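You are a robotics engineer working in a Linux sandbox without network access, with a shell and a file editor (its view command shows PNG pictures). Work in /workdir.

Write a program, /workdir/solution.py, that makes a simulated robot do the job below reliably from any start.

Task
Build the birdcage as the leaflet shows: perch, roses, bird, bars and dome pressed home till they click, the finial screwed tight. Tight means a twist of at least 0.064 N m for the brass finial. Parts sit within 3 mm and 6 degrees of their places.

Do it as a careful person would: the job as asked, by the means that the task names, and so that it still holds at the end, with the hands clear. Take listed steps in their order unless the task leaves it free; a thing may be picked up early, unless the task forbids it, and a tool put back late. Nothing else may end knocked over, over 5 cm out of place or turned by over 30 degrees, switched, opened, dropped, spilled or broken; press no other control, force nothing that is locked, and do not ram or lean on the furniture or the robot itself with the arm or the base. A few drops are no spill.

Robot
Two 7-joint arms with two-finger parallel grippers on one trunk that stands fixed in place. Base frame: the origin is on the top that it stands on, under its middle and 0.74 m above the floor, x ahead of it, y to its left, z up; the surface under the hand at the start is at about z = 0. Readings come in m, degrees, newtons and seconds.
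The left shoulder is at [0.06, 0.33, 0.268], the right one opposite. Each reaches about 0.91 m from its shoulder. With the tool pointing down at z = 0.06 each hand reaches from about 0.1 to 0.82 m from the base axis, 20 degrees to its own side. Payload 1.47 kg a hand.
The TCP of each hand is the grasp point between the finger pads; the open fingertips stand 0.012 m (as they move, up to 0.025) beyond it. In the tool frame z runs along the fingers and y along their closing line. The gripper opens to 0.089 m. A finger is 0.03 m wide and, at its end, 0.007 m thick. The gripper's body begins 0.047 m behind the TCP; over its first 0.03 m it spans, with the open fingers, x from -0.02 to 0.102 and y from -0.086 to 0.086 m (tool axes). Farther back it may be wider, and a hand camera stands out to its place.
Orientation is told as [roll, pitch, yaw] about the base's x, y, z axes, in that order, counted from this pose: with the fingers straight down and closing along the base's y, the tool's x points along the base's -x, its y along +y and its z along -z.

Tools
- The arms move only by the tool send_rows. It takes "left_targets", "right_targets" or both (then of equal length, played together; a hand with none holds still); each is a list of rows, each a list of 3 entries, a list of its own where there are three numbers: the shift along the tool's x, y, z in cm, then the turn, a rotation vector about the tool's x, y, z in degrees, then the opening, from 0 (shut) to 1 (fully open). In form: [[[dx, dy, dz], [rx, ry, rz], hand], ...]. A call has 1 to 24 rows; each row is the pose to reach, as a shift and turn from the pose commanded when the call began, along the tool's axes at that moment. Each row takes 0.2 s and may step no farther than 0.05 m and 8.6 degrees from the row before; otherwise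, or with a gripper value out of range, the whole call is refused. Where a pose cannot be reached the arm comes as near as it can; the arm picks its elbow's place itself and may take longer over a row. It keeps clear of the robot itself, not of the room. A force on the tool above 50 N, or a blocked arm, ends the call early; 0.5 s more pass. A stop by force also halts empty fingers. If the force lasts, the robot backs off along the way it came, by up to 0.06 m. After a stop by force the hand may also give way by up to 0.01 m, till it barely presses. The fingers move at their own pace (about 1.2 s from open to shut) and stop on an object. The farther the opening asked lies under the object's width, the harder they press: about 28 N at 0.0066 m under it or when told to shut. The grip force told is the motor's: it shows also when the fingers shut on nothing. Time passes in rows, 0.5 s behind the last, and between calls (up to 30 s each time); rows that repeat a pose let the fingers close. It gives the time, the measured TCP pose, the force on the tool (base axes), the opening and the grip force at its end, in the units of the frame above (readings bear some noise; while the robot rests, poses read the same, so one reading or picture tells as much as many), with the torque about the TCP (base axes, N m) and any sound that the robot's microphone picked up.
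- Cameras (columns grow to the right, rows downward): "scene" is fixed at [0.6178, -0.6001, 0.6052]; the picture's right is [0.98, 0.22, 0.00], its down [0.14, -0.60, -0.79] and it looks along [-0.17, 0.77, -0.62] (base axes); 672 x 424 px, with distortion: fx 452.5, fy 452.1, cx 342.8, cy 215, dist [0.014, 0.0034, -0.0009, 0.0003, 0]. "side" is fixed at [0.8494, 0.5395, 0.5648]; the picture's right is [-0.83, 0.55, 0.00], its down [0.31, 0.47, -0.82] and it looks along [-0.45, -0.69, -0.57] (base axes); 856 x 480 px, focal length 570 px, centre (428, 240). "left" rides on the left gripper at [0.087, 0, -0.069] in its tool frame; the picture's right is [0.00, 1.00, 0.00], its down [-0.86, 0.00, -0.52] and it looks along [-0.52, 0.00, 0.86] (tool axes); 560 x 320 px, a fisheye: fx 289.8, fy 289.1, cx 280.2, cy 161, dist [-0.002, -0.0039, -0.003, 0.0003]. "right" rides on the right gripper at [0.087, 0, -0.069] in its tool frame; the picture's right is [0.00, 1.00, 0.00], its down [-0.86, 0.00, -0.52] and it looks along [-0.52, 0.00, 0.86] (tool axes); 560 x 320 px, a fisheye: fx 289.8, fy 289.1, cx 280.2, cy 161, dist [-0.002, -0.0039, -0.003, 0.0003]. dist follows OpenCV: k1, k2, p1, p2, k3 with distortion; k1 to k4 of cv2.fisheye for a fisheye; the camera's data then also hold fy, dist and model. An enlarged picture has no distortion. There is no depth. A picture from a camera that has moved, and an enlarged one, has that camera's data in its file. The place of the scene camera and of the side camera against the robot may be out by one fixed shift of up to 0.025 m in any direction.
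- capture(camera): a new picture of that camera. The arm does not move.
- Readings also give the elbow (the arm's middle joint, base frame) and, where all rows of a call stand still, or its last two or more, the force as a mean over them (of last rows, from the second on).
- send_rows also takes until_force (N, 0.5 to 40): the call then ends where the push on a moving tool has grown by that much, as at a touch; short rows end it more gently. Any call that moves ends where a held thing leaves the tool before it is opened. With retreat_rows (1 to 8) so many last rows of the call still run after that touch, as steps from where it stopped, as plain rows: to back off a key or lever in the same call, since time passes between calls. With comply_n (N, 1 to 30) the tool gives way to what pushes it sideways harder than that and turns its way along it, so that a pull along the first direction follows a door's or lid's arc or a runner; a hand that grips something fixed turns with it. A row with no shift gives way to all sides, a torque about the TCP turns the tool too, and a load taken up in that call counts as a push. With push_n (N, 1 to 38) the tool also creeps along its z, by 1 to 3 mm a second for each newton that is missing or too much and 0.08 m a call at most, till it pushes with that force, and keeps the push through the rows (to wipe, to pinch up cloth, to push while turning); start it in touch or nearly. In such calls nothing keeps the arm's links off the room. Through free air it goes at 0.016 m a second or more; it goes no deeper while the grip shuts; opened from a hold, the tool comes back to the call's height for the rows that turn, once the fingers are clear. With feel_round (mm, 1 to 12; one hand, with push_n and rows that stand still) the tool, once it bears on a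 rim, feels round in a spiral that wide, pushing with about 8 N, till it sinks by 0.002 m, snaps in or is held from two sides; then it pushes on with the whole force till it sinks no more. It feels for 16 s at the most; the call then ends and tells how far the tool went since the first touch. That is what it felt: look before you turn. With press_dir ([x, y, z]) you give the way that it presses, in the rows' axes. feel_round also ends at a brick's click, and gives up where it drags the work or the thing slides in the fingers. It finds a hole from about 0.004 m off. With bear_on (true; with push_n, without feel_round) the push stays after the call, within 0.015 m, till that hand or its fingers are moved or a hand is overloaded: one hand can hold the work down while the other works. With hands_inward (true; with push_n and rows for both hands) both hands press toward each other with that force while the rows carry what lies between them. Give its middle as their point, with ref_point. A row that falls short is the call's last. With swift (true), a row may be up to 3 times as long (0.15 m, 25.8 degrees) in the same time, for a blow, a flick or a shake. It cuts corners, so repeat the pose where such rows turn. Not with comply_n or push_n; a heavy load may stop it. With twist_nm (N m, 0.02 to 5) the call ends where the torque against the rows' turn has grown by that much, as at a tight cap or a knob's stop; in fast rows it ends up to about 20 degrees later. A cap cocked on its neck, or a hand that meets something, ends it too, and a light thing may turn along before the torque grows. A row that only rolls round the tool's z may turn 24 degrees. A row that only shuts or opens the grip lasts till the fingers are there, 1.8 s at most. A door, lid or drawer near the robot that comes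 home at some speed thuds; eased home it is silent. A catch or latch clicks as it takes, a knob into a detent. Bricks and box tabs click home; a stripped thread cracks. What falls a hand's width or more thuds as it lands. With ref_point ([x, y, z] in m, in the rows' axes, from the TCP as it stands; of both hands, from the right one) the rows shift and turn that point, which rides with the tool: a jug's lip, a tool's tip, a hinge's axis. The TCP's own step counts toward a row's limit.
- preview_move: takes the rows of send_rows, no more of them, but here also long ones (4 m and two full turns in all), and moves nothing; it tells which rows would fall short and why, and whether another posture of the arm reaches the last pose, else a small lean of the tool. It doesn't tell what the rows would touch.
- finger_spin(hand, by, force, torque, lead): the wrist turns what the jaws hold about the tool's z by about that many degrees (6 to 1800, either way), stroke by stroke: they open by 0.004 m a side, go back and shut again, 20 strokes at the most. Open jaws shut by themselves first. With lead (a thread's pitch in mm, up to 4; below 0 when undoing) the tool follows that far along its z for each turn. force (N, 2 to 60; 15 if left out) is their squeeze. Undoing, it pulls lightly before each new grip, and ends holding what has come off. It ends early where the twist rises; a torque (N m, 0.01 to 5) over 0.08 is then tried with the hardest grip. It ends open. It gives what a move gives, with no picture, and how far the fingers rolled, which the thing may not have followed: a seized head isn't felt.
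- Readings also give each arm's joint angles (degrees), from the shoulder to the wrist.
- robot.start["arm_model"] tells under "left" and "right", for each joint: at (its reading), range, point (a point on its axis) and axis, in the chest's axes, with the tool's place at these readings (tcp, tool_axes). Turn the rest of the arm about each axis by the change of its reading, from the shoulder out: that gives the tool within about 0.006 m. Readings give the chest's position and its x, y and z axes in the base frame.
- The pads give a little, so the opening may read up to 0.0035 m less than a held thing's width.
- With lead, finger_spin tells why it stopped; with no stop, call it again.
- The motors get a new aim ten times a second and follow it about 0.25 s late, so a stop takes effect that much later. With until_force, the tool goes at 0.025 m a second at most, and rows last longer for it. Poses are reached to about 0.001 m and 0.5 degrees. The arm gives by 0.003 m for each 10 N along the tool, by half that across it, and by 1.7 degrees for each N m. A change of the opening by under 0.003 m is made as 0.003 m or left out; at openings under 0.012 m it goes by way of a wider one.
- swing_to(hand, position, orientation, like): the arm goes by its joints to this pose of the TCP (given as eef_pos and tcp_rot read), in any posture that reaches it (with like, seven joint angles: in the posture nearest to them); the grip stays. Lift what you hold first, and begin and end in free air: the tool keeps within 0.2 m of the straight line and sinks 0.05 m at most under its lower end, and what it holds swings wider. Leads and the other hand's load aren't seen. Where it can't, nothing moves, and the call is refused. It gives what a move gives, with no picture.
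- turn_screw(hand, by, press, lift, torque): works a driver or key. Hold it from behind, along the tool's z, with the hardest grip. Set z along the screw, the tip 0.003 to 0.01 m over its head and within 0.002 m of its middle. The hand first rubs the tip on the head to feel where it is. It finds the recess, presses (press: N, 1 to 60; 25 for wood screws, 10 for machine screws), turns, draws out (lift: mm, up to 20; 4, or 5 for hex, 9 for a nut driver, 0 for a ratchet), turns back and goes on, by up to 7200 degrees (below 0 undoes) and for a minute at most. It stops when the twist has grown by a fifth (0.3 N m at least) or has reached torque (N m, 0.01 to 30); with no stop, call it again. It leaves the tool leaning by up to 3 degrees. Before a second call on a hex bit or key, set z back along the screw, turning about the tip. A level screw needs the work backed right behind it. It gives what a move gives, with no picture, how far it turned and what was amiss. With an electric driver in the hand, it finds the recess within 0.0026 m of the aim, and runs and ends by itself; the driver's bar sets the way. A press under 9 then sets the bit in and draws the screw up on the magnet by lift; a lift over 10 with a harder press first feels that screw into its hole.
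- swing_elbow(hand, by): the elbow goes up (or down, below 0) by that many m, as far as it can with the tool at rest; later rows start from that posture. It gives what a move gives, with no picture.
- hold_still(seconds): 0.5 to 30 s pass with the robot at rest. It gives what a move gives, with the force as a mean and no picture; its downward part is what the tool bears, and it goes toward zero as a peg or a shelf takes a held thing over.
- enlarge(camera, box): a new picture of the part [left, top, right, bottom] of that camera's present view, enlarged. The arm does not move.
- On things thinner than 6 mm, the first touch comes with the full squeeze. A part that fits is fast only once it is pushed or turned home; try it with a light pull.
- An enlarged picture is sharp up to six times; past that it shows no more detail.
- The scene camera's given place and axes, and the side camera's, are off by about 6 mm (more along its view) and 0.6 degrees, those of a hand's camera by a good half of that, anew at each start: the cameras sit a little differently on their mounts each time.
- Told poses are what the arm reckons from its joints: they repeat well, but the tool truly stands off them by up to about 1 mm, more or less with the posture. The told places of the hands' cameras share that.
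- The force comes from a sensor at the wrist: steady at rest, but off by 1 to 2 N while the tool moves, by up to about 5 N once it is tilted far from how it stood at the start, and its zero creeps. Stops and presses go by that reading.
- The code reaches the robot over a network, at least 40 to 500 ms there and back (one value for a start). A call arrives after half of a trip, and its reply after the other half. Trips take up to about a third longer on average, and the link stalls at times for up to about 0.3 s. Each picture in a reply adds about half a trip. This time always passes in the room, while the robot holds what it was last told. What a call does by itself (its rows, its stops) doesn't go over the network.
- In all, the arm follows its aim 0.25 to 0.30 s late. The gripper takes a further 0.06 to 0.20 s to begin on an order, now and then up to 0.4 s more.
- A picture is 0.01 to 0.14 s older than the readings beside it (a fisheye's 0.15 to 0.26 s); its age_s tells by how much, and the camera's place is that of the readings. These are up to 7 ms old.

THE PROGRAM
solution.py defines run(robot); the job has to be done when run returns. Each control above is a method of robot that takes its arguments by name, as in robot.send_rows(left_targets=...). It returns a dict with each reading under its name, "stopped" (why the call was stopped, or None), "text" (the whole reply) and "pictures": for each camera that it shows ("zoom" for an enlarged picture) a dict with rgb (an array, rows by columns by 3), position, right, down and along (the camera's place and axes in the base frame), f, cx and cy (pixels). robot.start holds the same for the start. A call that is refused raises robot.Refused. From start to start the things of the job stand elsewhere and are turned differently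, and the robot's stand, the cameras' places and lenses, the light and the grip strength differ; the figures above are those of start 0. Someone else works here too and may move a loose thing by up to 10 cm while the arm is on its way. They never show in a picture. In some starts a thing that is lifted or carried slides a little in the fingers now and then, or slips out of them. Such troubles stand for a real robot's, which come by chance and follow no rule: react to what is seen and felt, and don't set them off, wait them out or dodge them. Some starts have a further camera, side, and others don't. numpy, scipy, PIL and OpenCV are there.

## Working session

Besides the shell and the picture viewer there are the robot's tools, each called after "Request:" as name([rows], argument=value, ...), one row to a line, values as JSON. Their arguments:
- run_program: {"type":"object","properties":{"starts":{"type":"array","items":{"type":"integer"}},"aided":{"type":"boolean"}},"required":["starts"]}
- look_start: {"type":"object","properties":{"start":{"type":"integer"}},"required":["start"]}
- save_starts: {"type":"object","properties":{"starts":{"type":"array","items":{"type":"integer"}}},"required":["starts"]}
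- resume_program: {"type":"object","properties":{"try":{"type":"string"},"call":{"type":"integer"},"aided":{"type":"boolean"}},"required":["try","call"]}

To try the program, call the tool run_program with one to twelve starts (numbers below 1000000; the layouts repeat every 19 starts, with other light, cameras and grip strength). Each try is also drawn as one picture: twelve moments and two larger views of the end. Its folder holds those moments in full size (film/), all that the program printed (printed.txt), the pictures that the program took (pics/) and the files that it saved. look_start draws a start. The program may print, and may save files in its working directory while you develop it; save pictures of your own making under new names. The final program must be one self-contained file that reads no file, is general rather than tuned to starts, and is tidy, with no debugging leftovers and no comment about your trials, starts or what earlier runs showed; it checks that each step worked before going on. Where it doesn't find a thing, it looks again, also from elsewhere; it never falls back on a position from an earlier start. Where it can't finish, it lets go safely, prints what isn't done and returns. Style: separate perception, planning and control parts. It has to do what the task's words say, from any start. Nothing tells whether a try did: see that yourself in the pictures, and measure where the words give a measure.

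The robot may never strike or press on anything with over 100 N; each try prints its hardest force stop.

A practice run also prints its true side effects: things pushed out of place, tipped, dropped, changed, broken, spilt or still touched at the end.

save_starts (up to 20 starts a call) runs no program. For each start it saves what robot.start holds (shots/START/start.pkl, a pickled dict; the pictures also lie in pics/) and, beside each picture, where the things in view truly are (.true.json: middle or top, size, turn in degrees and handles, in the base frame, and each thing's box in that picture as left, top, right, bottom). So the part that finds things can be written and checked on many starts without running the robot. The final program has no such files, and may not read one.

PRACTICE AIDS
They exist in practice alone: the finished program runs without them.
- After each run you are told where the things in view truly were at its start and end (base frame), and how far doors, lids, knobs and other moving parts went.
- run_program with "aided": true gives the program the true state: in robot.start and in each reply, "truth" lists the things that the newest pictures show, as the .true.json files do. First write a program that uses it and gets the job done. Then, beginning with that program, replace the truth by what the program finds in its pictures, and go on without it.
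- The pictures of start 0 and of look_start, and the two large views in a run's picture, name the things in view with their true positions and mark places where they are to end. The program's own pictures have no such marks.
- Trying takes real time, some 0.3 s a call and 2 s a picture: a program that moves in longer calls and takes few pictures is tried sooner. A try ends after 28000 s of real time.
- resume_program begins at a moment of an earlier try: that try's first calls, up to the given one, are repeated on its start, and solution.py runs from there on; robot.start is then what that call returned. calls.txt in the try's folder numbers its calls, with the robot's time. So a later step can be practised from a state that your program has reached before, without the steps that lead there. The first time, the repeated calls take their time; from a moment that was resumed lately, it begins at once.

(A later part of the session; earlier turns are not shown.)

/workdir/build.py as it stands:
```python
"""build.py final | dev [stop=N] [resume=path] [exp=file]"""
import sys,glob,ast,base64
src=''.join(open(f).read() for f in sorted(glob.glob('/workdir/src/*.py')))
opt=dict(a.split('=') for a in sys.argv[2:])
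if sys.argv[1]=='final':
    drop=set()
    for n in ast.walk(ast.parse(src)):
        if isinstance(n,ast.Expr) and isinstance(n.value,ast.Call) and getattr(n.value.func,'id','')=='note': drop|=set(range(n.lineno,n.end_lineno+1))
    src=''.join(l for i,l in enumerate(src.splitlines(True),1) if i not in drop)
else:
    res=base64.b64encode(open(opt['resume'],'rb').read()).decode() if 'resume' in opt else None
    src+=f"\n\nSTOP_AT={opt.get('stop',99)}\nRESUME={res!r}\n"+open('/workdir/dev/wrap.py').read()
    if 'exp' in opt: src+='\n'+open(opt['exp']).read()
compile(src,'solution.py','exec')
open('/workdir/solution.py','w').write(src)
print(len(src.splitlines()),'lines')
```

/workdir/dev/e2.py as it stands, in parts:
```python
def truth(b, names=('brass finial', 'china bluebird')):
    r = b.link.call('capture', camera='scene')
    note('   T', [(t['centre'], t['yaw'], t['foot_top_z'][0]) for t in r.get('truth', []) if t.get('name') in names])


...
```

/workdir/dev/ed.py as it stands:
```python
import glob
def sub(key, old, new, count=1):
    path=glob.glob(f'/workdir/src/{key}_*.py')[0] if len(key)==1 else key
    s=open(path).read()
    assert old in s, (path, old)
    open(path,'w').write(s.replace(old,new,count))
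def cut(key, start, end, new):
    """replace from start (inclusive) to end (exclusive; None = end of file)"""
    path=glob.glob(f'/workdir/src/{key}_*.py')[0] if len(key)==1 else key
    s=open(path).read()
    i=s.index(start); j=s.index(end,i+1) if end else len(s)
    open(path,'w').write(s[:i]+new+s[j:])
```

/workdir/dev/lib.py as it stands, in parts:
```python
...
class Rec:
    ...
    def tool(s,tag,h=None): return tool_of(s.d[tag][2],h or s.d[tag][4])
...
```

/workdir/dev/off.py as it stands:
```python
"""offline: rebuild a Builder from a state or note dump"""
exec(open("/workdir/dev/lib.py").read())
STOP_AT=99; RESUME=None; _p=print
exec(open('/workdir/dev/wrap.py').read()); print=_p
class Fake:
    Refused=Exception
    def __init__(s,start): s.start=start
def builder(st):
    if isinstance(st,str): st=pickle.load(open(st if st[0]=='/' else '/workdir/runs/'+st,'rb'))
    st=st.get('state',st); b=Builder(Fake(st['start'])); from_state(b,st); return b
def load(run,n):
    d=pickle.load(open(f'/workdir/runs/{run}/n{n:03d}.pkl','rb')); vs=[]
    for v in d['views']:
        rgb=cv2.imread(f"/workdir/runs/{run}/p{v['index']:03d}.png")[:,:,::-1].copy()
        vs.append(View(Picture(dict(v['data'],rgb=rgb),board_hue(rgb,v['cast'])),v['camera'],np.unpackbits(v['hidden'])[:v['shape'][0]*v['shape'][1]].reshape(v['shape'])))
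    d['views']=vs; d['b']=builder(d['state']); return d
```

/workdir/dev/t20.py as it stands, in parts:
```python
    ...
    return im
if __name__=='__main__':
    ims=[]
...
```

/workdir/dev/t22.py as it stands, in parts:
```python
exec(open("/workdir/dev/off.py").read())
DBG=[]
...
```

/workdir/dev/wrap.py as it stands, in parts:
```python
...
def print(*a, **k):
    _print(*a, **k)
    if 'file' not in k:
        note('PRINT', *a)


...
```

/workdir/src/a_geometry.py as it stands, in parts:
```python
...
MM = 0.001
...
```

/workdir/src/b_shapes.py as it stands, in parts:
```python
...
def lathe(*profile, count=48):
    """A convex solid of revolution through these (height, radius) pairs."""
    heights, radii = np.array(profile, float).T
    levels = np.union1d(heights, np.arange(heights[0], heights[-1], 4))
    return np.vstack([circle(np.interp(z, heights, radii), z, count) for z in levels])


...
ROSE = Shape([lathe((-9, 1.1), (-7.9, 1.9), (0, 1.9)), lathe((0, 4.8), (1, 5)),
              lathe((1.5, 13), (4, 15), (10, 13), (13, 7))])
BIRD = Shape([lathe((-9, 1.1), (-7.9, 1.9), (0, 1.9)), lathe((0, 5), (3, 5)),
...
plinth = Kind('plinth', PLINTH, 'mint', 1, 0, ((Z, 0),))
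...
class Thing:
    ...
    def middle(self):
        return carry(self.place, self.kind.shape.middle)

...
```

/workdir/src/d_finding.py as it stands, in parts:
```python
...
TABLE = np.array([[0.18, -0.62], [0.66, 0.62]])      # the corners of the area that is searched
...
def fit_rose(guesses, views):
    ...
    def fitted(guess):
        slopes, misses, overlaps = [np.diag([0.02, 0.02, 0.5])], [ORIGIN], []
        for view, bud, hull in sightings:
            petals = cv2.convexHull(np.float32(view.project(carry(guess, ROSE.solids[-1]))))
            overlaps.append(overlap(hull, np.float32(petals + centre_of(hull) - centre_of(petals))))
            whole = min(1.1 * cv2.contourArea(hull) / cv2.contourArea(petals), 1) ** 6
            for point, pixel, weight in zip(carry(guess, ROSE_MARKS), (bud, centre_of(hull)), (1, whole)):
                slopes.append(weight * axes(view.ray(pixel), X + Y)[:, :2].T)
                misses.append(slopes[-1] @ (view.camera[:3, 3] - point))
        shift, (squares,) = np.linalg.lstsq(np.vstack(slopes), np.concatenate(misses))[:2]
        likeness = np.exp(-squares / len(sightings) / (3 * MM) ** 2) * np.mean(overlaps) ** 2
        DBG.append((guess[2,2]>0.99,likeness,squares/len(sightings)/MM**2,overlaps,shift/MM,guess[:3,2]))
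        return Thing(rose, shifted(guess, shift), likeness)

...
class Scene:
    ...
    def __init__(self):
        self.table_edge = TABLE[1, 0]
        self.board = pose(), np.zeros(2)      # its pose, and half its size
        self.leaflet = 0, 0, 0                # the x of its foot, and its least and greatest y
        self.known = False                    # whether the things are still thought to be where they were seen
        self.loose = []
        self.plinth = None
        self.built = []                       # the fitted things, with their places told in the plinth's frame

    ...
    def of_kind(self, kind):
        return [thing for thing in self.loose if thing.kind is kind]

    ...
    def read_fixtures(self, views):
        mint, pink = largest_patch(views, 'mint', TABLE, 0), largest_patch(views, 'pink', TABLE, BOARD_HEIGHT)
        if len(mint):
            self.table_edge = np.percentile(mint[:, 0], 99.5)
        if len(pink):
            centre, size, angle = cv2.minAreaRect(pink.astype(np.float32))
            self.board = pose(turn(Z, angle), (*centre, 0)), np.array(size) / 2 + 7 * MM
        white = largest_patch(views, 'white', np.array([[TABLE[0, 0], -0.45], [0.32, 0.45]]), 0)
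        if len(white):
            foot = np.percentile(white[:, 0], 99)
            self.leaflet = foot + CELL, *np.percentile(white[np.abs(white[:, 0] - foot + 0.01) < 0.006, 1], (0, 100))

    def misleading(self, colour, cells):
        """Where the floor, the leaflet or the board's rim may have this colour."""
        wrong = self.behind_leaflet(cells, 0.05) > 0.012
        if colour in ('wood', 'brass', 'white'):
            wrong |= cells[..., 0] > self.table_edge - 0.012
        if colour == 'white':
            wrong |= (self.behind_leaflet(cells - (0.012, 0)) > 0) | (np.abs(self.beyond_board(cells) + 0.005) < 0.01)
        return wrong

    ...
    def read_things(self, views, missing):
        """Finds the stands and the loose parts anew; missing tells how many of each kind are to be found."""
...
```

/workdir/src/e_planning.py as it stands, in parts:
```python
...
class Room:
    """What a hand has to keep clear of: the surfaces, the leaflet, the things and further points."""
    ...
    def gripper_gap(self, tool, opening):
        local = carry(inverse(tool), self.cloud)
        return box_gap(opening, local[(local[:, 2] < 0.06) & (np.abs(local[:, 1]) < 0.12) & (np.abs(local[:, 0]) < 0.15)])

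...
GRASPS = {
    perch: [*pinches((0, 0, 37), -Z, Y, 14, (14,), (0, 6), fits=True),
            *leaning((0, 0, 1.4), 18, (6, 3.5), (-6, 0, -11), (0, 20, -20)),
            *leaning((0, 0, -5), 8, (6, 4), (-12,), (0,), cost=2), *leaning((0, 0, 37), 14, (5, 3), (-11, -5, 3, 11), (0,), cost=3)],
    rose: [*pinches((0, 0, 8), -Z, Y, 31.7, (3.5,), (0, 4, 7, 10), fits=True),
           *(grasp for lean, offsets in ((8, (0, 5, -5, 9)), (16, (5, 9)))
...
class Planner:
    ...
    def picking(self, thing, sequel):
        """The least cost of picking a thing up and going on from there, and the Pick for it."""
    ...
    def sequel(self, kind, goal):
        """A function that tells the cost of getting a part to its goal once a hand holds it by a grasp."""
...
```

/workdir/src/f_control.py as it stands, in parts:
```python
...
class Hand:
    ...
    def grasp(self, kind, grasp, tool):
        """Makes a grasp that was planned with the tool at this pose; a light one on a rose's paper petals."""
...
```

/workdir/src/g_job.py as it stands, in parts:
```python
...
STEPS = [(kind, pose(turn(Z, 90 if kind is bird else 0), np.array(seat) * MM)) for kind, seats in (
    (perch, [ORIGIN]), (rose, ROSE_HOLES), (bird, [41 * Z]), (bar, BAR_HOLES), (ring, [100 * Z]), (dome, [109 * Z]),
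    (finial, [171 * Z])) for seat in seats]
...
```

```bash
cd /workdir; PYTHONPATH=dev python3 - <<'E'
from ed import *
sub('d',"        DBG.append((guess[2,2]>0.99,likeness,squares/len(sightings)/MM**2,overlaps,shift/MM,guess[:3,2]))\n","")
sub('b',"lathe((1.5, 13), (4, 15), (10, 13), (13, 7))","lathe((1.5, 14), (3, 15.3), (8, 13), (13, 5))")
sub('d',"        self.table_edge = TABLE[1, 0]\n","        self.table = TABLE                    # the corners of the part of that area that is table\n")
sub('d',"self.table_edge = np.percentile(mint[:, 0], 99.5)","self.table = np.percentile(mint, (0.3, 99.7), axis=0)")
sub('d',"wrong |= cells[..., 0] > self.table_edge - 0.012","wrong |= np.any((cells < self.table[0] + 0.01) | (cells > self.table[1] - 0.01), axis=-1)")
E
cat > dev/t24.py <<'E'
"""survey regression: t24.py RUN... compares with shots truth"""
exec(open("/workdir/dev/off.py").read())
import json,re
NAMES={'ring':ring,'perch':perch,'bluebird':bird,'rose':rose,'bar':bar,'dome':dome,'finial':finial}
def truth(start):
    out={}
    for f in glob.glob(f'/workdir/shots/{start%19}/pics/*.true.json')+glob.glob(f'/workdir/shots/{start%19}/*.true.json'):
        j=json.load(open(f))
        for t in (j if isinstance(j,list) else j.get('things',[])):
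            k=NAMES.get(t['name'].split()[-1])
            if k: out[(k.name,tuple(t['centre']))]=(k,np.array(t['centre']))
    return list(out.values())
def first_survey(run): return int(re.search(r'survey \[(\d+)\]',open(f'/workdir/runs/{run}/log.txt').read()).group(1))
if __name__=='__main__':
  for run in sys.argv[1:]:
    run=os.path.basename(run.rstrip('/'))
    d=load(run,first_survey(run)); s=d['b'].scene; views=d['views']; t0=time.time()
    vars(s).pop('table_edge',None); s.table=TABLE
    views=[replace(v,hidden=cv2.dilate(v.hidden,np.ones((1,1) if int(run[:3])>26 else (25,25) if v.picture.fisheye is not None else (71,71)))) for v in views]
    s.read_fixtures(views); s.read_things(views,{k:k.count for k,_ in STEPS})
    tr=truth(int(run.split('start')[1])); out=[]; used=set(); worst={}
    for k,c in tr:
        m=min(s.of_kind(k),key=lambda t:np.linalg.norm(t.middle-c),default=None)
        e=np.linalg.norm(m.middle-c) if m else 9
        if e>0.008: out.append(f'MISS {k.name} {c} {e:.3f}')
        else: used.add(m); worst[k.name]=min(worst.get(k.name,1),round(float(m.score),2))
    out+=[f'FALSE {t.kind.name} {t.middle.round(3)} {t.score:.2f}' for t in s.loose if t not in used and t.kind is not stand]
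    print(run,f'{time.time()-t0:.0f}s',len(tr),'stands',len(s.of_kind(stand)),' '.join(f'{k}:{v}' for k,v in sorted(worst.items())),out)
E
ls shots/3 shots/3/pics | head -20; python3 dev/t24.py runs/024_*
```

```text
shots/3:
pics
start.pkl

shots/3/pics:
000_left.json
000_left.png
000_left.true.json
000_right.json
000_right.png
000_right.true.json
000_scene.json
000_scene.png
000_scene.true.json
000_side.json
000_side.png
000_side.true.json
024_start0 16s 15 stands 13 bar:0.5 bird:0.63 dome:0.73 finial:0.58 perch:0.74 ring:0.62 rose:0.69 []
024_start10 16s 15 stands 13 bar:0.59 bird:0.59 dome:0.72 finial:0.59 perch:0.67 ring:0.58 rose:0.69 []
024_start16 17s 15 stands 14 bar:0.44 bird:0.62 dome:0.64 finial:0.54 perch:0.79 ring:0.62 rose:0.73 []
024_start2 18s 15 stands 13 bar:0.59 bird:0.61 dome:0.6 finial:0.61 perch:0.76 ring:0.63 rose:0.75 []
024_start5 17s 15 stands 14 bar:0.63 bird:0.63 dome:0.73 finial:0.65 perch:0.7 ring:0.61 rose:0.67 []
024_start7 17s 15 stands 12 bar:0.6 bird:0.55 dome:0.73 finial:0.58 perch:0.5 ring:0.59 rose:0.62 []
```

```bash
cd /workdir; ls runs/024_start0/state*; cat > dev/t25.py <<'E'
exec(open("/workdir/dev/off.py").read())
b=builder(sys.argv[1]); kind,seat=STEPS[len(b.scene.built)]; print(kind.name)
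seq=b.plan.sequel(kind,b.scene.plinth.place@seat)
for t in b.scene.of_kind(kind):
    t0=time.time(); c,p=b.plan.picking(t,seq); print(t.middle.round(4),t.place[:3,2].round(2),c,p and (p.hand.name,GRASPS[kind].index(p.grasp),p.grasp.fits,p.tool[:3,2].round(2),p.tool[:3,0].round(2),p.opening,Room(b.scene,[t]).gripper_gap(p.tool,p.opening)),time.time()-t0)
E
python3 dev/t25.py 024_start0/$(cd runs/024_start0; ls state* | tail -1); python3 build.py dev
```

```text
runs/024_start0/state_0000.pkl
runs/024_start0/state_0055.pkl
runs/024_start0/state_0101.pkl
runs/024_start0/state_0119.pkl
runs/024_start0/state_0157.pkl
runs/024_start0/state_0166.pkl
runs/024_start0/state_0175.pkl
runs/024_start0/state_0188.pkl
runs/024_start0/state_0203.pkl
runs/024_start0/state_0218.pkl
rose
[0.3003 0.1401 0.0216] [0. 0. 1.] 4.8294198405041975 ('right', 10, True, array([ 0.13,  0.04, -0.99]), array([0.96, 0.26, 0.14]), 0.0437, np.float64(0.005389485069419637)) 3.885735511779785
2066 lines
```

Request:
run_program(starts=[19,20,22,25,27,28,30,31,32,33,34,36])

```text
start 19: the simulator could not run this start; take another

start 20: the program ran to its end; ended at 398 s after 216 calls; force stops 0; side effects: none; picture: runs/027_start20/film.png
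truly, at the start (base frame, m): green cage ring middle [0.475, -0.205, 0.024], turned 90.0 degrees; turned perch middle [0.444, -0.12, 0.019], turned -160.0 degrees; china bluebird middle [0.61, -0.075, 0.01], turned 97.0 degrees; mauve paper rose middle [0.478, -0.004, 0.022], turned -131.0 degrees; mauve paper rose middle [0.539, 0.012, 0.022], turned -63.0 degrees; cage bar middle [0.345, -0.125, 0.076], turned 90.0 degrees; cage bar middle [0.345, -0.17, 0.076], turned 90.0 degrees; cage bar middle [0.345, -0.215, 0.076], turned 90.0 degrees; cage bar middle [0.345, -0.26, 0.076], turned 90.0 degrees; cage bar middle [0.345, 0.125, 0.076], turned 90.0 degrees; cage bar middle [0.345, 0.17, 0.076], turned 90.0 degrees; cage bar middle [0.345, 0.215, 0.076], turned 90.0 degrees; cage bar middle [0.345, 0.26, 0.076], turned 90.0 degrees; wire dome middle [0.445, 0.162, 0.05], turned 3.0 degrees; brass finial middle [0.446, 0.342, 0.014], turned 35.0 degrees; birdcage leaflet middle [0.164, -0.044, 0.133], turned 92.0 degrees
truly, at the end (base frame, m): green cage ring middle [0.475, -0.205, 0.024], turned 90.0 degrees; turned perch middle [0.38, 0.0, 0.043], turned -36.0 degrees; china bluebird middle [0.61, -0.075, 0.01], turned 97.0 degrees; mauve paper rose middle [0.478, -0.004, 0.022], turned -131.0 degrees; mauve paper rose middle [0.542, 0.015, 0.021], turned -63.0 degrees; cage bar middle [0.345, -0.125, 0.076], turned 90.0 degrees; cage bar middle [0.345, -0.17, 0.076], turned 90.0 degrees; cage bar middle [0.345, -0.215, 0.076], turned 90.0 degrees; cage bar middle [0.345, -0.26, 0.076], turned 90.0 degrees; cage bar middle [0.345, 0.125, 0.076], turned 90.0 degrees; cage bar middle [0.345, 0.17, 0.076], turned 90.0 degrees; cage bar middle [0.345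, 0.215, 0.076], turned 90.0 degrees; cage bar middle [0.345, 0.26, 0.076], turned 90.0 degrees; wire dome middle [0.445, 0.162, 0.05], turned 3.0 degrees; brass finial middle [0.446, 0.342, 0.014], turned 35.0 degrees
The fingers did not close on the rose.
The fingers did not close on the rose.
The fingers did not close on the rose.
The fingers did not close on the rose.
The fingers did not close on the rose.
Not fitted: rose, rose, bird, bar, bar, bar, bar, bar, bar, bar, bar, ring, dome, finial.
built 1 time 398 cpu 73

start 22: the simulator could not run this start; take another

start 25: the simulator could not run this start; take another

start 27: the simulator could not run this start; take another

start 28: the simulator could not run this start; take another

start 30: the program ran to its end; ended at 257 s after 94 calls; force stops 0; side effects: none; picture: runs/027_start30/film.png
truly, at the start (base frame, m): green cage ring middle [0.475, -0.205, 0.024], turned 90.0 degrees; turned perch middle [0.264, -0.098, 0.008], turned -8.0 degrees; china bluebird middle [0.541, 0.19, 0.021], turned 91.0 degrees; mauve paper rose middle [0.553, 0.056, 0.022], turned -163.0 degrees; mauve paper rose middle [0.385, 0.098, 0.022], turned -106.0 degrees; cage bar middle [0.345, -0.125, 0.076], turned 90.0 degrees; cage bar middle [0.345, -0.17, 0.076], turned 90.0 degrees; cage bar middle [0.345, -0.215, 0.076], turned 90.0 degrees; cage bar middle [0.345, -0.26, 0.076], turned 90.0 degrees; cage bar middle [0.345, 0.125, 0.076], turned 90.0 degrees; cage bar middle [0.345, 0.17, 0.076], turned 90.0 degrees; cage bar middle [0.345, 0.215, 0.076], turned 90.0 degrees; cage bar middle [0.345, 0.26, 0.076], turned 90.0 degrees; wire dome middle [0.46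, 0.205, 0.05], turned 90.0 degrees; brass finial middle [0.547, 0.259, 0.025], turned 11.0 degrees; green cage plinth middle [0.38, 0.0, 0.02], turned 90.0 degrees
truly, at the end (base frame, m): green cage ring middle [0.475, -0.205, 0.024], turned 90.0 degrees; turned perch middle [0.264, -0.098, 0.008], turned -8.0 degrees; china bluebird middle [0.541, 0.19, 0.021], turned 91.0 degrees; mauve paper rose middle [0.553, 0.056, 0.022], turned -163.0 degrees; mauve paper rose middle [0.385, 0.098, 0.022], turned -106.0 degrees; cage bar middle [0.345, -0.125, 0.076], turned 90.0 degrees; cage bar middle [0.345, -0.17, 0.076], turned 90.0 degrees; cage bar middle [0.345, -0.215, 0.076], turned 90.0 degrees; cage bar middle [0.345, -0.26, 0.076], turned 90.0 degrees; cage bar middle [0.345, 0.125, 0.076], turned 90.0 degrees; cage bar middle [0.345, 0.17, 0.076], turned 90.0 degrees; cage bar middle [0.345, 0.215, 0.076], turned 90.0 degrees; cage bar middle [0.345, 0.26, 0.076], turned 90.0 degrees; wire dome middle [0.46, 0.205, 0.05], turned 90.0 degrees; brass finial middle [0.547, 0.259, 0.025], turned 11.0 degrees
There is no room to take the perch.
There is no room to take the perch.
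There is no room to take the perch.
There is no room to take the perch.
There is no room to take the perch.
Not fitted: perch, rose, rose, bird, bar, bar, bar, bar, bar, bar, bar, bar, ring, dome, finial.
built 0 time 256 cpu 88

start 31: the program did not end by itself; ended at 67 s after 55 calls; force stops 0; side effects: none; picture: runs/027_start31/film.png
truly, at the start (base frame, m): green cage ring middle [0.475, -0.205, 0.024], turned 90.0 degrees; turned perch middle [0.483, 0.008, 0.019], turned -128.0 degrees; china bluebird middle [0.463, -0.101, 0.021], turned -5.0 degrees; mauve paper rose middle [0.564, -0.019, 0.022], turned -160.0 degrees; mauve paper rose middle [0.56, 0.148, 0.022], turned 54.0 degrees; cage bar middle [0.345, -0.125, 0.076], turned 90.0 degrees; cage bar middle [0.345, -0.17, 0.076], turned 90.0 degrees; cage bar middle [0.345, -0.215, 0.076], turned 90.0 degrees; cage bar middle [0.345, -0.26, 0.076], turned 90.0 degrees; cage bar middle [0.345, 0.125, 0.076], turned 90.0 degrees; cage bar middle [0.345, 0.17, 0.076], turned 90.0 degrees; cage bar middle [0.345, 0.215, 0.076], turned 90.0 degrees; cage bar middle [0.345, 0.26, 0.076], turned 90.0 degrees; wire dome middle [0.46, 0.205, 0.05], turned 90.0 degrees; brass finial middle [0.311, 0.275, 0.025], turned -111.0 degrees; birdcage leaflet middle [0.17, -0.009, 0.133], turned 92.0 degrees
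truly, at the end (base frame, m): green cage ring middle [0.475, -0.205, 0.024], turned 90.0 degrees; turned perch middle [0.483, 0.008, 0.019], turned -128.0 degrees; china bluebird middle [0.463, -0.101, 0.021], turned -5.0 degrees; mauve paper rose middle [0.564, -0.019, 0.022], turned -160.0 degrees; mauve paper rose middle [0.56, 0.148, 0.022], turned 54.0 degrees; cage bar middle [0.345, -0.125, 0.076], turned 90.0 degrees; cage bar middle [0.345, -0.17, 0.076], turned 90.0 degrees; cage bar middle [0.345, -0.215, 0.076], turned 90.0 degrees; cage bar middle [0.345, -0.26, 0.076], turned 90.0 degrees; cage bar middle [0.345, 0.125, 0.076], turned 90.0 degrees; cage bar middle [0.345, 0.17, 0.076], turned 90.0 degrees; cage bar middle [0.345, 0.215, 0.076], turned 90.0 degrees; cage bar middle [0.345, 0.26, 0.076], turned 90.0 degrees; wire dome middle [0.46, 0.205, 0.05], turned 90.0 degrees; brass finial middle [0.311, 0.275, 0.025], turned -111.0 degrees; green cage plinth middle [0.38, 0.0, 0.02], turned 90.0 degrees

start 32: the program ran to its end; ended at 490 s after 276 calls; force stops 0; side effects: none; picture: runs/027_start32/film.png
truly, at the start (base frame, m): green cage ring middle [0.475, -0.205, 0.024], turned 90.0 degrees; turned perch middle [0.409, -0.091, 0.019], turned 162.0 degrees; china bluebird middle [0.547, -0.03, 0.021], turned -13.0 degrees; mauve paper rose middle [0.472, -0.107, 0.022], turned -126.0 degrees; mauve paper rose middle [0.299, 0.181, 0.022], turned -161.0 degrees; cage bar middle [0.345, -0.125, 0.076], turned 90.0 degrees; cage bar middle [0.345, -0.17, 0.076], turned 90.0 degrees; cage bar middle [0.345, -0.215, 0.076], turned 90.0 degrees; cage bar middle [0.345, -0.26, 0.076], turned 90.0 degrees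; cage bar middle [0.345, 0.125, 0.076], turned 90.0 degrees; cage bar middle [0.345, 0.17, 0.076], turned 90.0 degrees; cage bar middle [0.345, 0.215, 0.076], turned 90.0 degrees; cage bar middle [0.345, 0.26, 0.076], turned 90.0 degrees; wire dome middle [0.43, 0.203, 0.05], turned -62.0 degrees; brass finial middle [0.266, 0.291, 0.014], turned -179.0 degrees; green cage plinth middle [0.38, 0.0, 0.02], turned 90.0 degrees
truly, at the end (base frame, m): green cage ring middle [0.475, -0.205, 0.024], turned 90.0 degrees; turned perch middle [0.38, 0.0, 0.043], turned 88.0 degrees; china bluebird middle [0.547, -0.03, 0.021], turned -13.0 degrees; mauve paper rose middle [0.441, -0.364, 0.01], turned -150.0 degrees; mauve paper rose middle [0.271, 0.176, 0.011], turned 21.0 degrees; cage bar middle [0.345, -0.125, 0.076], turned 90.0 degrees; cage bar middle [0.345, -0.17, 0.076], turned 90.0 degrees; cage bar middle [0.345, -0.215, 0.076], turned 90.0 degrees; cage bar middle [0.345, -0.26, 0.076], turned 90.0 degrees; cage bar middle [0.345, 0.125, 0.076], turned 90.0 degrees; cage bar middle [0.345, 0.17, 0.076], turned 90.0 degrees; cage bar middle [0.345, 0.215, 0.076], turned 90.0 degrees; cage bar middle [0.345, 0.26, 0.076], turned 90.0 degrees; wire dome middle [0.43, 0.203, 0.05], turned -62.0 degrees; brass finial middle [0.266, 0.291, 0.014], turned -179.0 degrees
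There is no room to fit the rose.
The right hand has no way to its aim.
The rose slipped out of the fingers.
The fingers did not close on the rose.
The rose is not where it was seen.
The rose is not where it was seen.
Not fitted: rose, rose, bird, bar, bar, bar, bar, bar, bar, bar, bar, ring, dome, finial.
built 1 time 490 cpu 121

start 33: the program ran to its end; ended at 2051 s after 1027 calls; force stops 0; side effects: none; picture: runs/027_start33/film.png
truly, at the start (base frame, m): green cage ring middle [0.475, -0.205, 0.024], turned 90.0 degrees; turned perch middle [0.314, -0.105, 0.019], turned 82.0 degrees; china bluebird middle [0.532, -0.05, 0.022], turned 122.0 degrees; mauve paper rose middle [0.565, 0.195, 0.022], turned 89.0 degrees; mauve paper rose middle [0.562, 0.131, 0.022], turned 153.0 degrees; cage bar middle [0.345, -0.125, 0.076], turned 90.0 degrees; cage bar middle [0.345, -0.17, 0.076], turned 90.0 degrees; cage bar middle [0.345, -0.215, 0.076], turned 90.0 degrees; cage bar middle [0.345, -0.26, 0.076], turned 90.0 degrees; cage bar middle [0.345, 0.125, 0.076], turned 90.0 degrees; cage bar middle [0.345, 0.17, 0.076], turned 90.0 degrees; cage bar middle [0.345, 0.215, 0.076], turned 90.0 degrees; cage bar middle [0.345, 0.26, 0.076], turned 90.0 degrees; wire dome middle [0.46, 0.205, 0.05], turned 90.0 degrees; brass finial middle [0.421, 0.312, 0.025], turned 34.0 degrees; birdcage leaflet middle [0.166, 0.039, 0.133], turned 91.0 degrees
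truly, at the end (base frame, m): green cage ring middle [0.38, -0.001, 0.133], turned -138.0 degrees; turned perch middle [0.38, -0.001, 0.043], turned 142.0 degrees; china bluebird middle [0.381, 0.002, 0.079], turned 89.0 degrees; mauve paper rose middle [0.399, -0.023, 0.03], turned 39.0 degrees; mauve paper rose middle [0.402, 0.02, 0.03], turned -149.0 degrees; cage bar middle [0.402, 0.046, 0.077], turned -141.0 degrees; cage bar middle [0.332, -0.019, 0.077], turned 145.0 degrees; cage bar middle [0.399, -0.05, 0.077], turned 178.0 degrees; cage bar middle [0.362, 0.048, 0.077], turned -18.0 degrees; cage bar middle [0.333, 0.021, 0.077], turned 135.0 degrees; cage bar middle [0.359, -0.048, 0.077], turned 58.0 degrees; cage bar middle [0.428, -0.022, 0.077], turned 43.0 degrees; cage bar middle [0.429, 0.017, 0.077], turned 30.0 degrees; wire dome middle [0.38, -0.001, 0.169], turned -93.0 degrees; brass finial middle [0.38, -0.001, 0.213], turned 134.0 degrees; green cage plinth middle [0.38, -0.001, 0.02], turned 88.0 degrees
The fingers did not close on the rose.
The fingers did not close on the rose.
The fingers did not close on the rose.
The fingers did not close on the rose.
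No rose is to be seen.
The left hand has no way to its aim.
The birdcage is built.
built 15 time 2050 cpu 120

start 34: the program ran to its end; ended at 1775 s after 912 calls; force stops 0; side effects: none; picture: runs/027_start34/film.png
truly, at the start (base frame, m): green cage ring middle [0.475, -0.205, 0.024], turned 90.0 degrees; turned perch middle [0.459, -0.091, 0.019], turned 167.0 degrees; china bluebird middle [0.554, 0.179, 0.021], turned 135.0 degrees; mauve paper rose middle [0.525, 0.054, 0.026], turned 90.0 degrees; mauve paper rose middle [0.558, -0.097, 0.022], turned 169.0 degrees; cage bar middle [0.345, -0.125, 0.076], turned 90.0 degrees; cage bar middle [0.345, -0.17, 0.076], turned 90.0 degrees; cage bar middle [0.345, -0.215, 0.076], turned 90.0 degrees; cage bar middle [0.345, -0.26, 0.076], turned 90.0 degrees; cage bar middle [0.345, 0.125, 0.076], turned 90.0 degrees; cage bar middle [0.345, 0.17, 0.076], turned 90.0 degrees; cage bar middle [0.345, 0.215, 0.076], turned 90.0 degrees; cage bar middle [0.345, 0.26, 0.076], turned 90.0 degrees; wire dome middle [0.46, 0.205, 0.05], turned 90.0 degrees; brass finial middle [0.267, 0.273, 0.014], turned 170.0 degrees; green cage plinth middle [0.38, 0.0, 0.02], turned 90.0 degrees
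truly, at the end (base frame, m): green cage ring middle [0.38, 0.0, 0.133], turned 176.0 degrees; turned perch middle [0.38, 0.0, 0.043], turned -171.0 degrees; china bluebird middle [0.38, 0.002, 0.079], turned 86.0 degrees; mauve paper rose middle [0.401, 0.02, 0.03], turned -120.0 degrees; mauve paper rose middle [0.399, -0.023, 0.03], turned 120.0 degrees; cage bar middle [0.397, -0.049, 0.077], turned -36.0 degrees; cage bar middle [0.426, -0.023, 0.077], turned 84.0 degrees; cage bar middle [0.331, -0.018, 0.077], turned 53.0 degrees; cage bar middle [0.362, 0.049, 0.077], turned 160.0 degrees; cage bar middle [0.429, 0.017, 0.077], turned -62.0 degrees; cage bar middle [0.402, 0.047, 0.077], turned 13.0 degrees; cage bar middle [0.357, -0.047, 0.077], turned 131.0 degrees; cage bar middle [0.333, 0.022, 0.077], turned 177.0 degrees; wire dome middle [0.38, 0.0, 0.169], turned 41.0 degrees; brass finial middle [0.38, 0.0, 0.213], turned -30.0 degrees
The birdcage is built.
built 15 time 1775 cpu 104

start 36: the simulator could not run this start; take another
```

```bash
cd /workdir; ls runs | grep 027; for s in 19 22 31; do ls runs/027_start$s 2>/dev/null | head -20 | tr '\n' ' '; echo; tail -3 runs/027_start$s/log.txt; cat runs/027_start$s/printed.txt; done; free -m; df -h /workdir | tail -1; dmesg 2>/dev/null | tail -5; /usr/bin/time -v python3 dev/t24.py runs/024_start7 2>&1 | grep -E "Maximum res|024"
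```

```text
027_start19
027_start20
027_start22
027_start25
027_start27
027_start28
027_start30
027_start31
027_start32
027_start33
027_start34
027_start36
log.txt n001.pkl n001_calibrate.jpg n002.pkl n002_calibrate.jpg p001.png p002.png p003.png p004.png p005.png p006.png p007.png p008.png p009.png p010.png p011.png p012.png p013.png p014.png p015.png 
  48   51.1     6 route left [ 0.3802 -0.0013  0.17  ] [ 0.3802 -0.0013  0.17  ] [ 0.3802 -0.0013  0.17  ] [ 60.   2. -15. 125.   1.  53.   5.]
  51   55.1     6 route left [ 0.3802 -0.0013  0.17  ] [ 0.3802 -0.0013  0.17  ] [ 0.3802 -0.0013  0.17  ] [ 60.   2. -15. 125.   1.  53. 105.]
  55   60.8     7 calibrate left 0.9916107 [ 0.3804 -0.0003  0.028 ] [-1.41  1.86  3.65  0.19  0.01  0.47] [002]
log.txt n001.pkl n001_calibrate.jpg n002.pkl n002_calibrate.jpg p001.png p002.png p003.png p004.png p005.png p006.png p007.png p008.png p009.png p010.png p011.png p012.png p013.png p014.png p015.png 
  48   63.2     6 route left [ 0.3802 -0.      0.17  ] [ 0.3802 -0.      0.17  ] [ 0.3802 -0.      0.17  ] [ 60.   2. -15. 125.   1.  53.   5.]
  51   68.1     6 route left [ 0.3802 -0.      0.17  ] [ 0.3802 -0.      0.17  ] [ 0.3802 -0.      0.17  ] [ 60.   2. -15. 125.   1.  53. 105.]
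  55   75.5     7 calibrate left 0.9608771 [0.3799 0.0002 0.028 ] [-1.81 -1.72  0.72 -0.22  0.08  0.12] [002]
calls.txt film film.png log.txt n001.pkl n001_calibrate.jpg n002.pkl n002_calibrate.jpg p001.png p002.png p003.png p004.png p005.png p006.png p007.png p008.png p009.png p010.png p011.png p012.png 
  48   55.7     6 route left [0.3801 0.     0.17  ] [0.3801 0.     0.17  ] [0.3801 0.     0.17  ] [ 60.   2. -15. 125.   1.  53.   5.]
  51   60.2     6 route left [0.3801 0.     0.17  ] [0.3801 0.     0.17  ] [0.3801 0.     0.17  ] [ 60.   2. -15. 125.   1.  53. 105.]
  55   66.7     6 calibrate left 0.98154366 [ 0.3798 -0.0002  0.028 ] [ 4.38 -2.53  2.97  0.04  0.06 -0.11] [002]
               total        used        free      shared  buff/cache   available
Mem:            3984         353        3312          13         547        3631
Swap:              0           0           0
/dev/vda        252G  4.1G   78G   5% /
```

```bash
cd /workdir; for r in 20 32 33; do echo == $r; ./L 027_start$r | grep -v ' press ' | awk '/step 1/{p=1} /step 3/{p=0} p' | grep -v inspect | cut -c1-130 | head -42; done
```

```text
== 20
 119 234.4 69 step 1
 126 246.7 69 pick left 0 True [0.5386 0.0115 0.0497] [ 0. 0. -1.] 0.0437
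 134 259.8 69 grasp 0.029 0.0287 0 [ 0.1 0. -0.2]
 135 261.3 69 grasp 0.0259 0.0277 2.8 [0.2 0.1 0. ]
 136 262.4 69 grasp 0.0228 0.0271 12.1 [ 0. 0. -0.3]
 137 263.8 69 PRINT The fingers did not close on the rose.
 138 266.6 69 step 1
 145 278.8 70 pick left 0 True [0.5376 0.0116 0.0497] [ 0. 0. -1.] 0.0437
 153 291.8 70 grasp 0.029 0.0287 0 [-0.2 0. -0.3]
 154 293.3 70 grasp 0.0259 0.0277 3.1 [ 0. -0.1 -0.1]
 155 294.5 70 grasp 0.0228 0.0271 11.4 [ 0. 0. -0.1]
 156 295.8 70 PRINT The fingers did not close on the rose.
 157 298.4 70 step 1
 164 310.9 71 pick left 0 True [0.5367 0.0117 0.0496] [ 0. 0. -1.] 0.0437
 172 324.0 71 grasp 0.029 0.0287 0.1 [ 0.2 0.1 -0.3]
 173 325.5 71 grasp 0.0259 0.0277 3.4 [ 0.2 0.2 -0.3]
 174 326.6 71 grasp 0.0228 0.0277 11.8 [ 0.2 0.1 -0.4]
 175 328.0 71 PRINT The fingers did not close on the rose.
 176 330.7 71 step 1
 183 343.1 72 pick left 0 True [0.5358 0.0118 0.0499] [ 0. 0. -1.] 0.0437
 191 355.9 72 grasp 0.029 0.0287 0 [ 0.3 0.1 -0.2]
 192 357.4 72 grasp 0.0259 0.0277 3.1 [ 0.3 0.2 -0.2]
 193 358.6 72 grasp 0.0228 0.0271 11.5 [ 0.1 0.1 -0.3]
 194 359.9 72 PRINT The fingers did not close on the rose.
 195 362.7 72 step 1
 202 374.8 73 pick left 0 True [0.535 0.0119 0.0495] [ 0. 0. -1.] 0.0437
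 210 387.4 73 grasp 0.029 0.029 0.1 [ 0.1 -0.1 -0.3]
 211 388.9 73 grasp 0.0259 0.0248 1.3 [ 1.3 -0.5 2.1]
 212 390.1 73 grasp 0.0228 0.0228 2.4 [1.3 0. 2.6]
 213 391.2 73 grasp 0.0197 0.0208 2.7 [0.7 0.4 4.3]
 214 393.4 73 PRINT The fingers did not close on the rose.
 216 398.2 73 PRINT Not fitted: rose, rose, bird, bar, bar, bar, bar, bar, bar, bar, bar, ring, dome, finial.
 216 398.2 73 PRINT built 1 time 398 cpu 73
== 32
 127 242.0 70 step 1
 135 259.5 73 pick right 0 True [ 0.4718 -0.1064 0.0492] [ 0. 0. -1.] 0.0437
 143 271.6 74 grasp 0.029 0.0304 2.1 [0.5 0.1 0.7]
 144 272.7 74 grasp 0.0259 0.0297 10 [0.5 0.3 1.7]
 156 296.6 75 gauge rose 0.92012864 [ 0.4 0.14 0.02 10.96 -1.68 -0.1 ] [-0.0045 -0.0005 0.0118 0. -0. -0. ] [013]
 156 296.6 75 PRINT There is no room to fit the rose.
 157 300.7 75 PRINT The right hand has no way to its aim.
 157 300.7 75 step 1
 175 321.4 76 swing_to stopped (right hand): the held thing left the tool; the commanded pose is now the measured one ['heard: thu
 175 321.4 76 PRINT The rose slipped out of the fingers.
 175 321.4 76 step 1
 208 351.7 90 survey [014]
 208 351.7 90 step 1 surveyed
 216 383.9 97 pick right 10 True [0.2996 0.1813 0.0499] [ 0.1344 0.036 -0.9903] 0.0437
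 226 404.8 98 grasp 0.029 0.0299 1.9 [1.2 0.6 0.6]
 227 405.9 98 grasp 0.0259 0.0281 7.1 [1.2 0.3 0.2]
 228 407.3 98 PRINT The fingers did not close on the rose.
 229 410.1 98 step 1
 235 424.3 103 PRINT The rose is not where it was seen.
 235 424.3 103 step 1
 268 455.2 119 survey [019]
 268 455.2 119 step 1 surveyed
 275 486.1 121 PRINT The rose is not where it was seen.
 276 489.5 121 PRINT Not fitted: rose, rose, bird, bar, bar, bar, bar, bar, bar, bar, bar, ring, dome, finial.
 276 489.5 121 PRINT built 1 time 490 cpu 121
== 33
 131 306.1 67 step 1
 138 318.2 68 pick left 1 True [0.5649 0.1957 0.0491] [ 0. 0. -1.] 0.0437
 146 332.8 68 grasp 0.029 0.0296 0 [-0.1 0.1 -0.1]
 147 334.5 68 grasp 0.0259 0.0284 6.6 [0. 0. 0.]
 148 336.1 68 PRINT The fingers did not close on the rose.
 149 338.9 68 step 1
 156 351.5 69 pick left 1 True [0.5648 0.1962 0.049 ] [ 0. 0. -1.] 0.0437
 164 366.5 69 grasp 0.029 0.0288 0.7 [ 0.3 0. -0.1]
 165 367.9 69 grasp 0.0259 0.0284 6.5 [ 0.3 0.1 -0.1]
 166 369.5 69 PRINT The fingers did not close on the rose.
 167 372.3 69 step 1
 174 384.7 69 pick left 1 True [0.5652 0.1966 0.0492] [ 0. 0. -1.] 0.0437
 182 399.2 70 grasp 0.029 0.0292 0 [0.3 0.1 0. ]
 183 400.9 70 grasp 0.0259 0.0284 6.7 [ 0.3 0. -0.2]
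 184 402.3 70 PRINT The fingers did not close on the rose.
 185 405.0 70 step 1
 192 417.4 70 pick left 1 True [0.5652 0.1967 0.0492] [ 0. 0. -1.] 0.0437
 200 432.1 70 grasp 0.029 0.0292 0.1 [-0.1 0. 0. ]
 201 433.8 70 grasp 0.0259 0.0284 6.2 [-0.1 0. 0. ]
 202 435.4 70 PRINT The fingers did not close on the rose.
 203 438.4 71 step 1
 210 451.1 71 pick left 1 True [0.5653 0.197 0.0491] [ 0. 0. -1.] 0.0437
 218 466.0 71 grasp 0.029 0.0288 0 [ 0.1 -0.1 -0.1]
 219 467.8 71 grasp 0.0259 0.0288 6.3 [ 0. -0.2 -0.1]
 231 492.5 72 gauge rose 0.9563149 [ 0.2486 -0.5557 0.6361 0.2172 0.2752 0.1356] [ 0.0004 -0. 0.0175 0. 0. -0. ] [026]
 239 507.1 73 sight 0.9888641 [-0.0902 0.4347 -0.2685 0.0549 0.1031 -0.0874] [027]
 239 507.1 73 ready
 241 512.5 73 peck [0. 0. 0.] 6.702 [ 0.2 -0.1 -0.2] [ 0.26 -0.23 2.3 ]
 245 518.0 73 send_rows None ['heard: snap'] 
 246 519.2 73 pressed True [-0.1542 -0.097 -0.0015]
 248 522.7 73 step 2
 248 522.7 73 PRINT No rose is to be seen.
 249 525.7 73 step 2
 281 561.7 87 survey [028]
 281 561.7 87 step 2 surveyed
 289 592.1 89 pick left 2 True [0.5655 0.1306 0.0485] [ 0. 0. -1.] 0.0437
 297 607.5 89 grasp 0.029 0.0304 3.7 [ 0. -0.1 -0.3]
 298 608.9 89 grasp 0.0259 0.03 11.7 [ 0. 0. -0.4]
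 310 633.0 90 gauge rose 0.97387105 [ 0.0069 0.3386 0.2595 0.2387 0.5548 -0.1286] [ 0.0011 0. 0.0186 -0.0001 0. -0.0001] [032]
 318 648.1 90 sight 0.9884953 [-0.08 1.04 -0.12 -0.11 0.17 0. ] [033]
 318 648.1 90 ready
 320 653.5 90 peck [0. 0. 0.] 6.265 [0.2 0. 0.1] [-0.14 -0.2 2.74]
```

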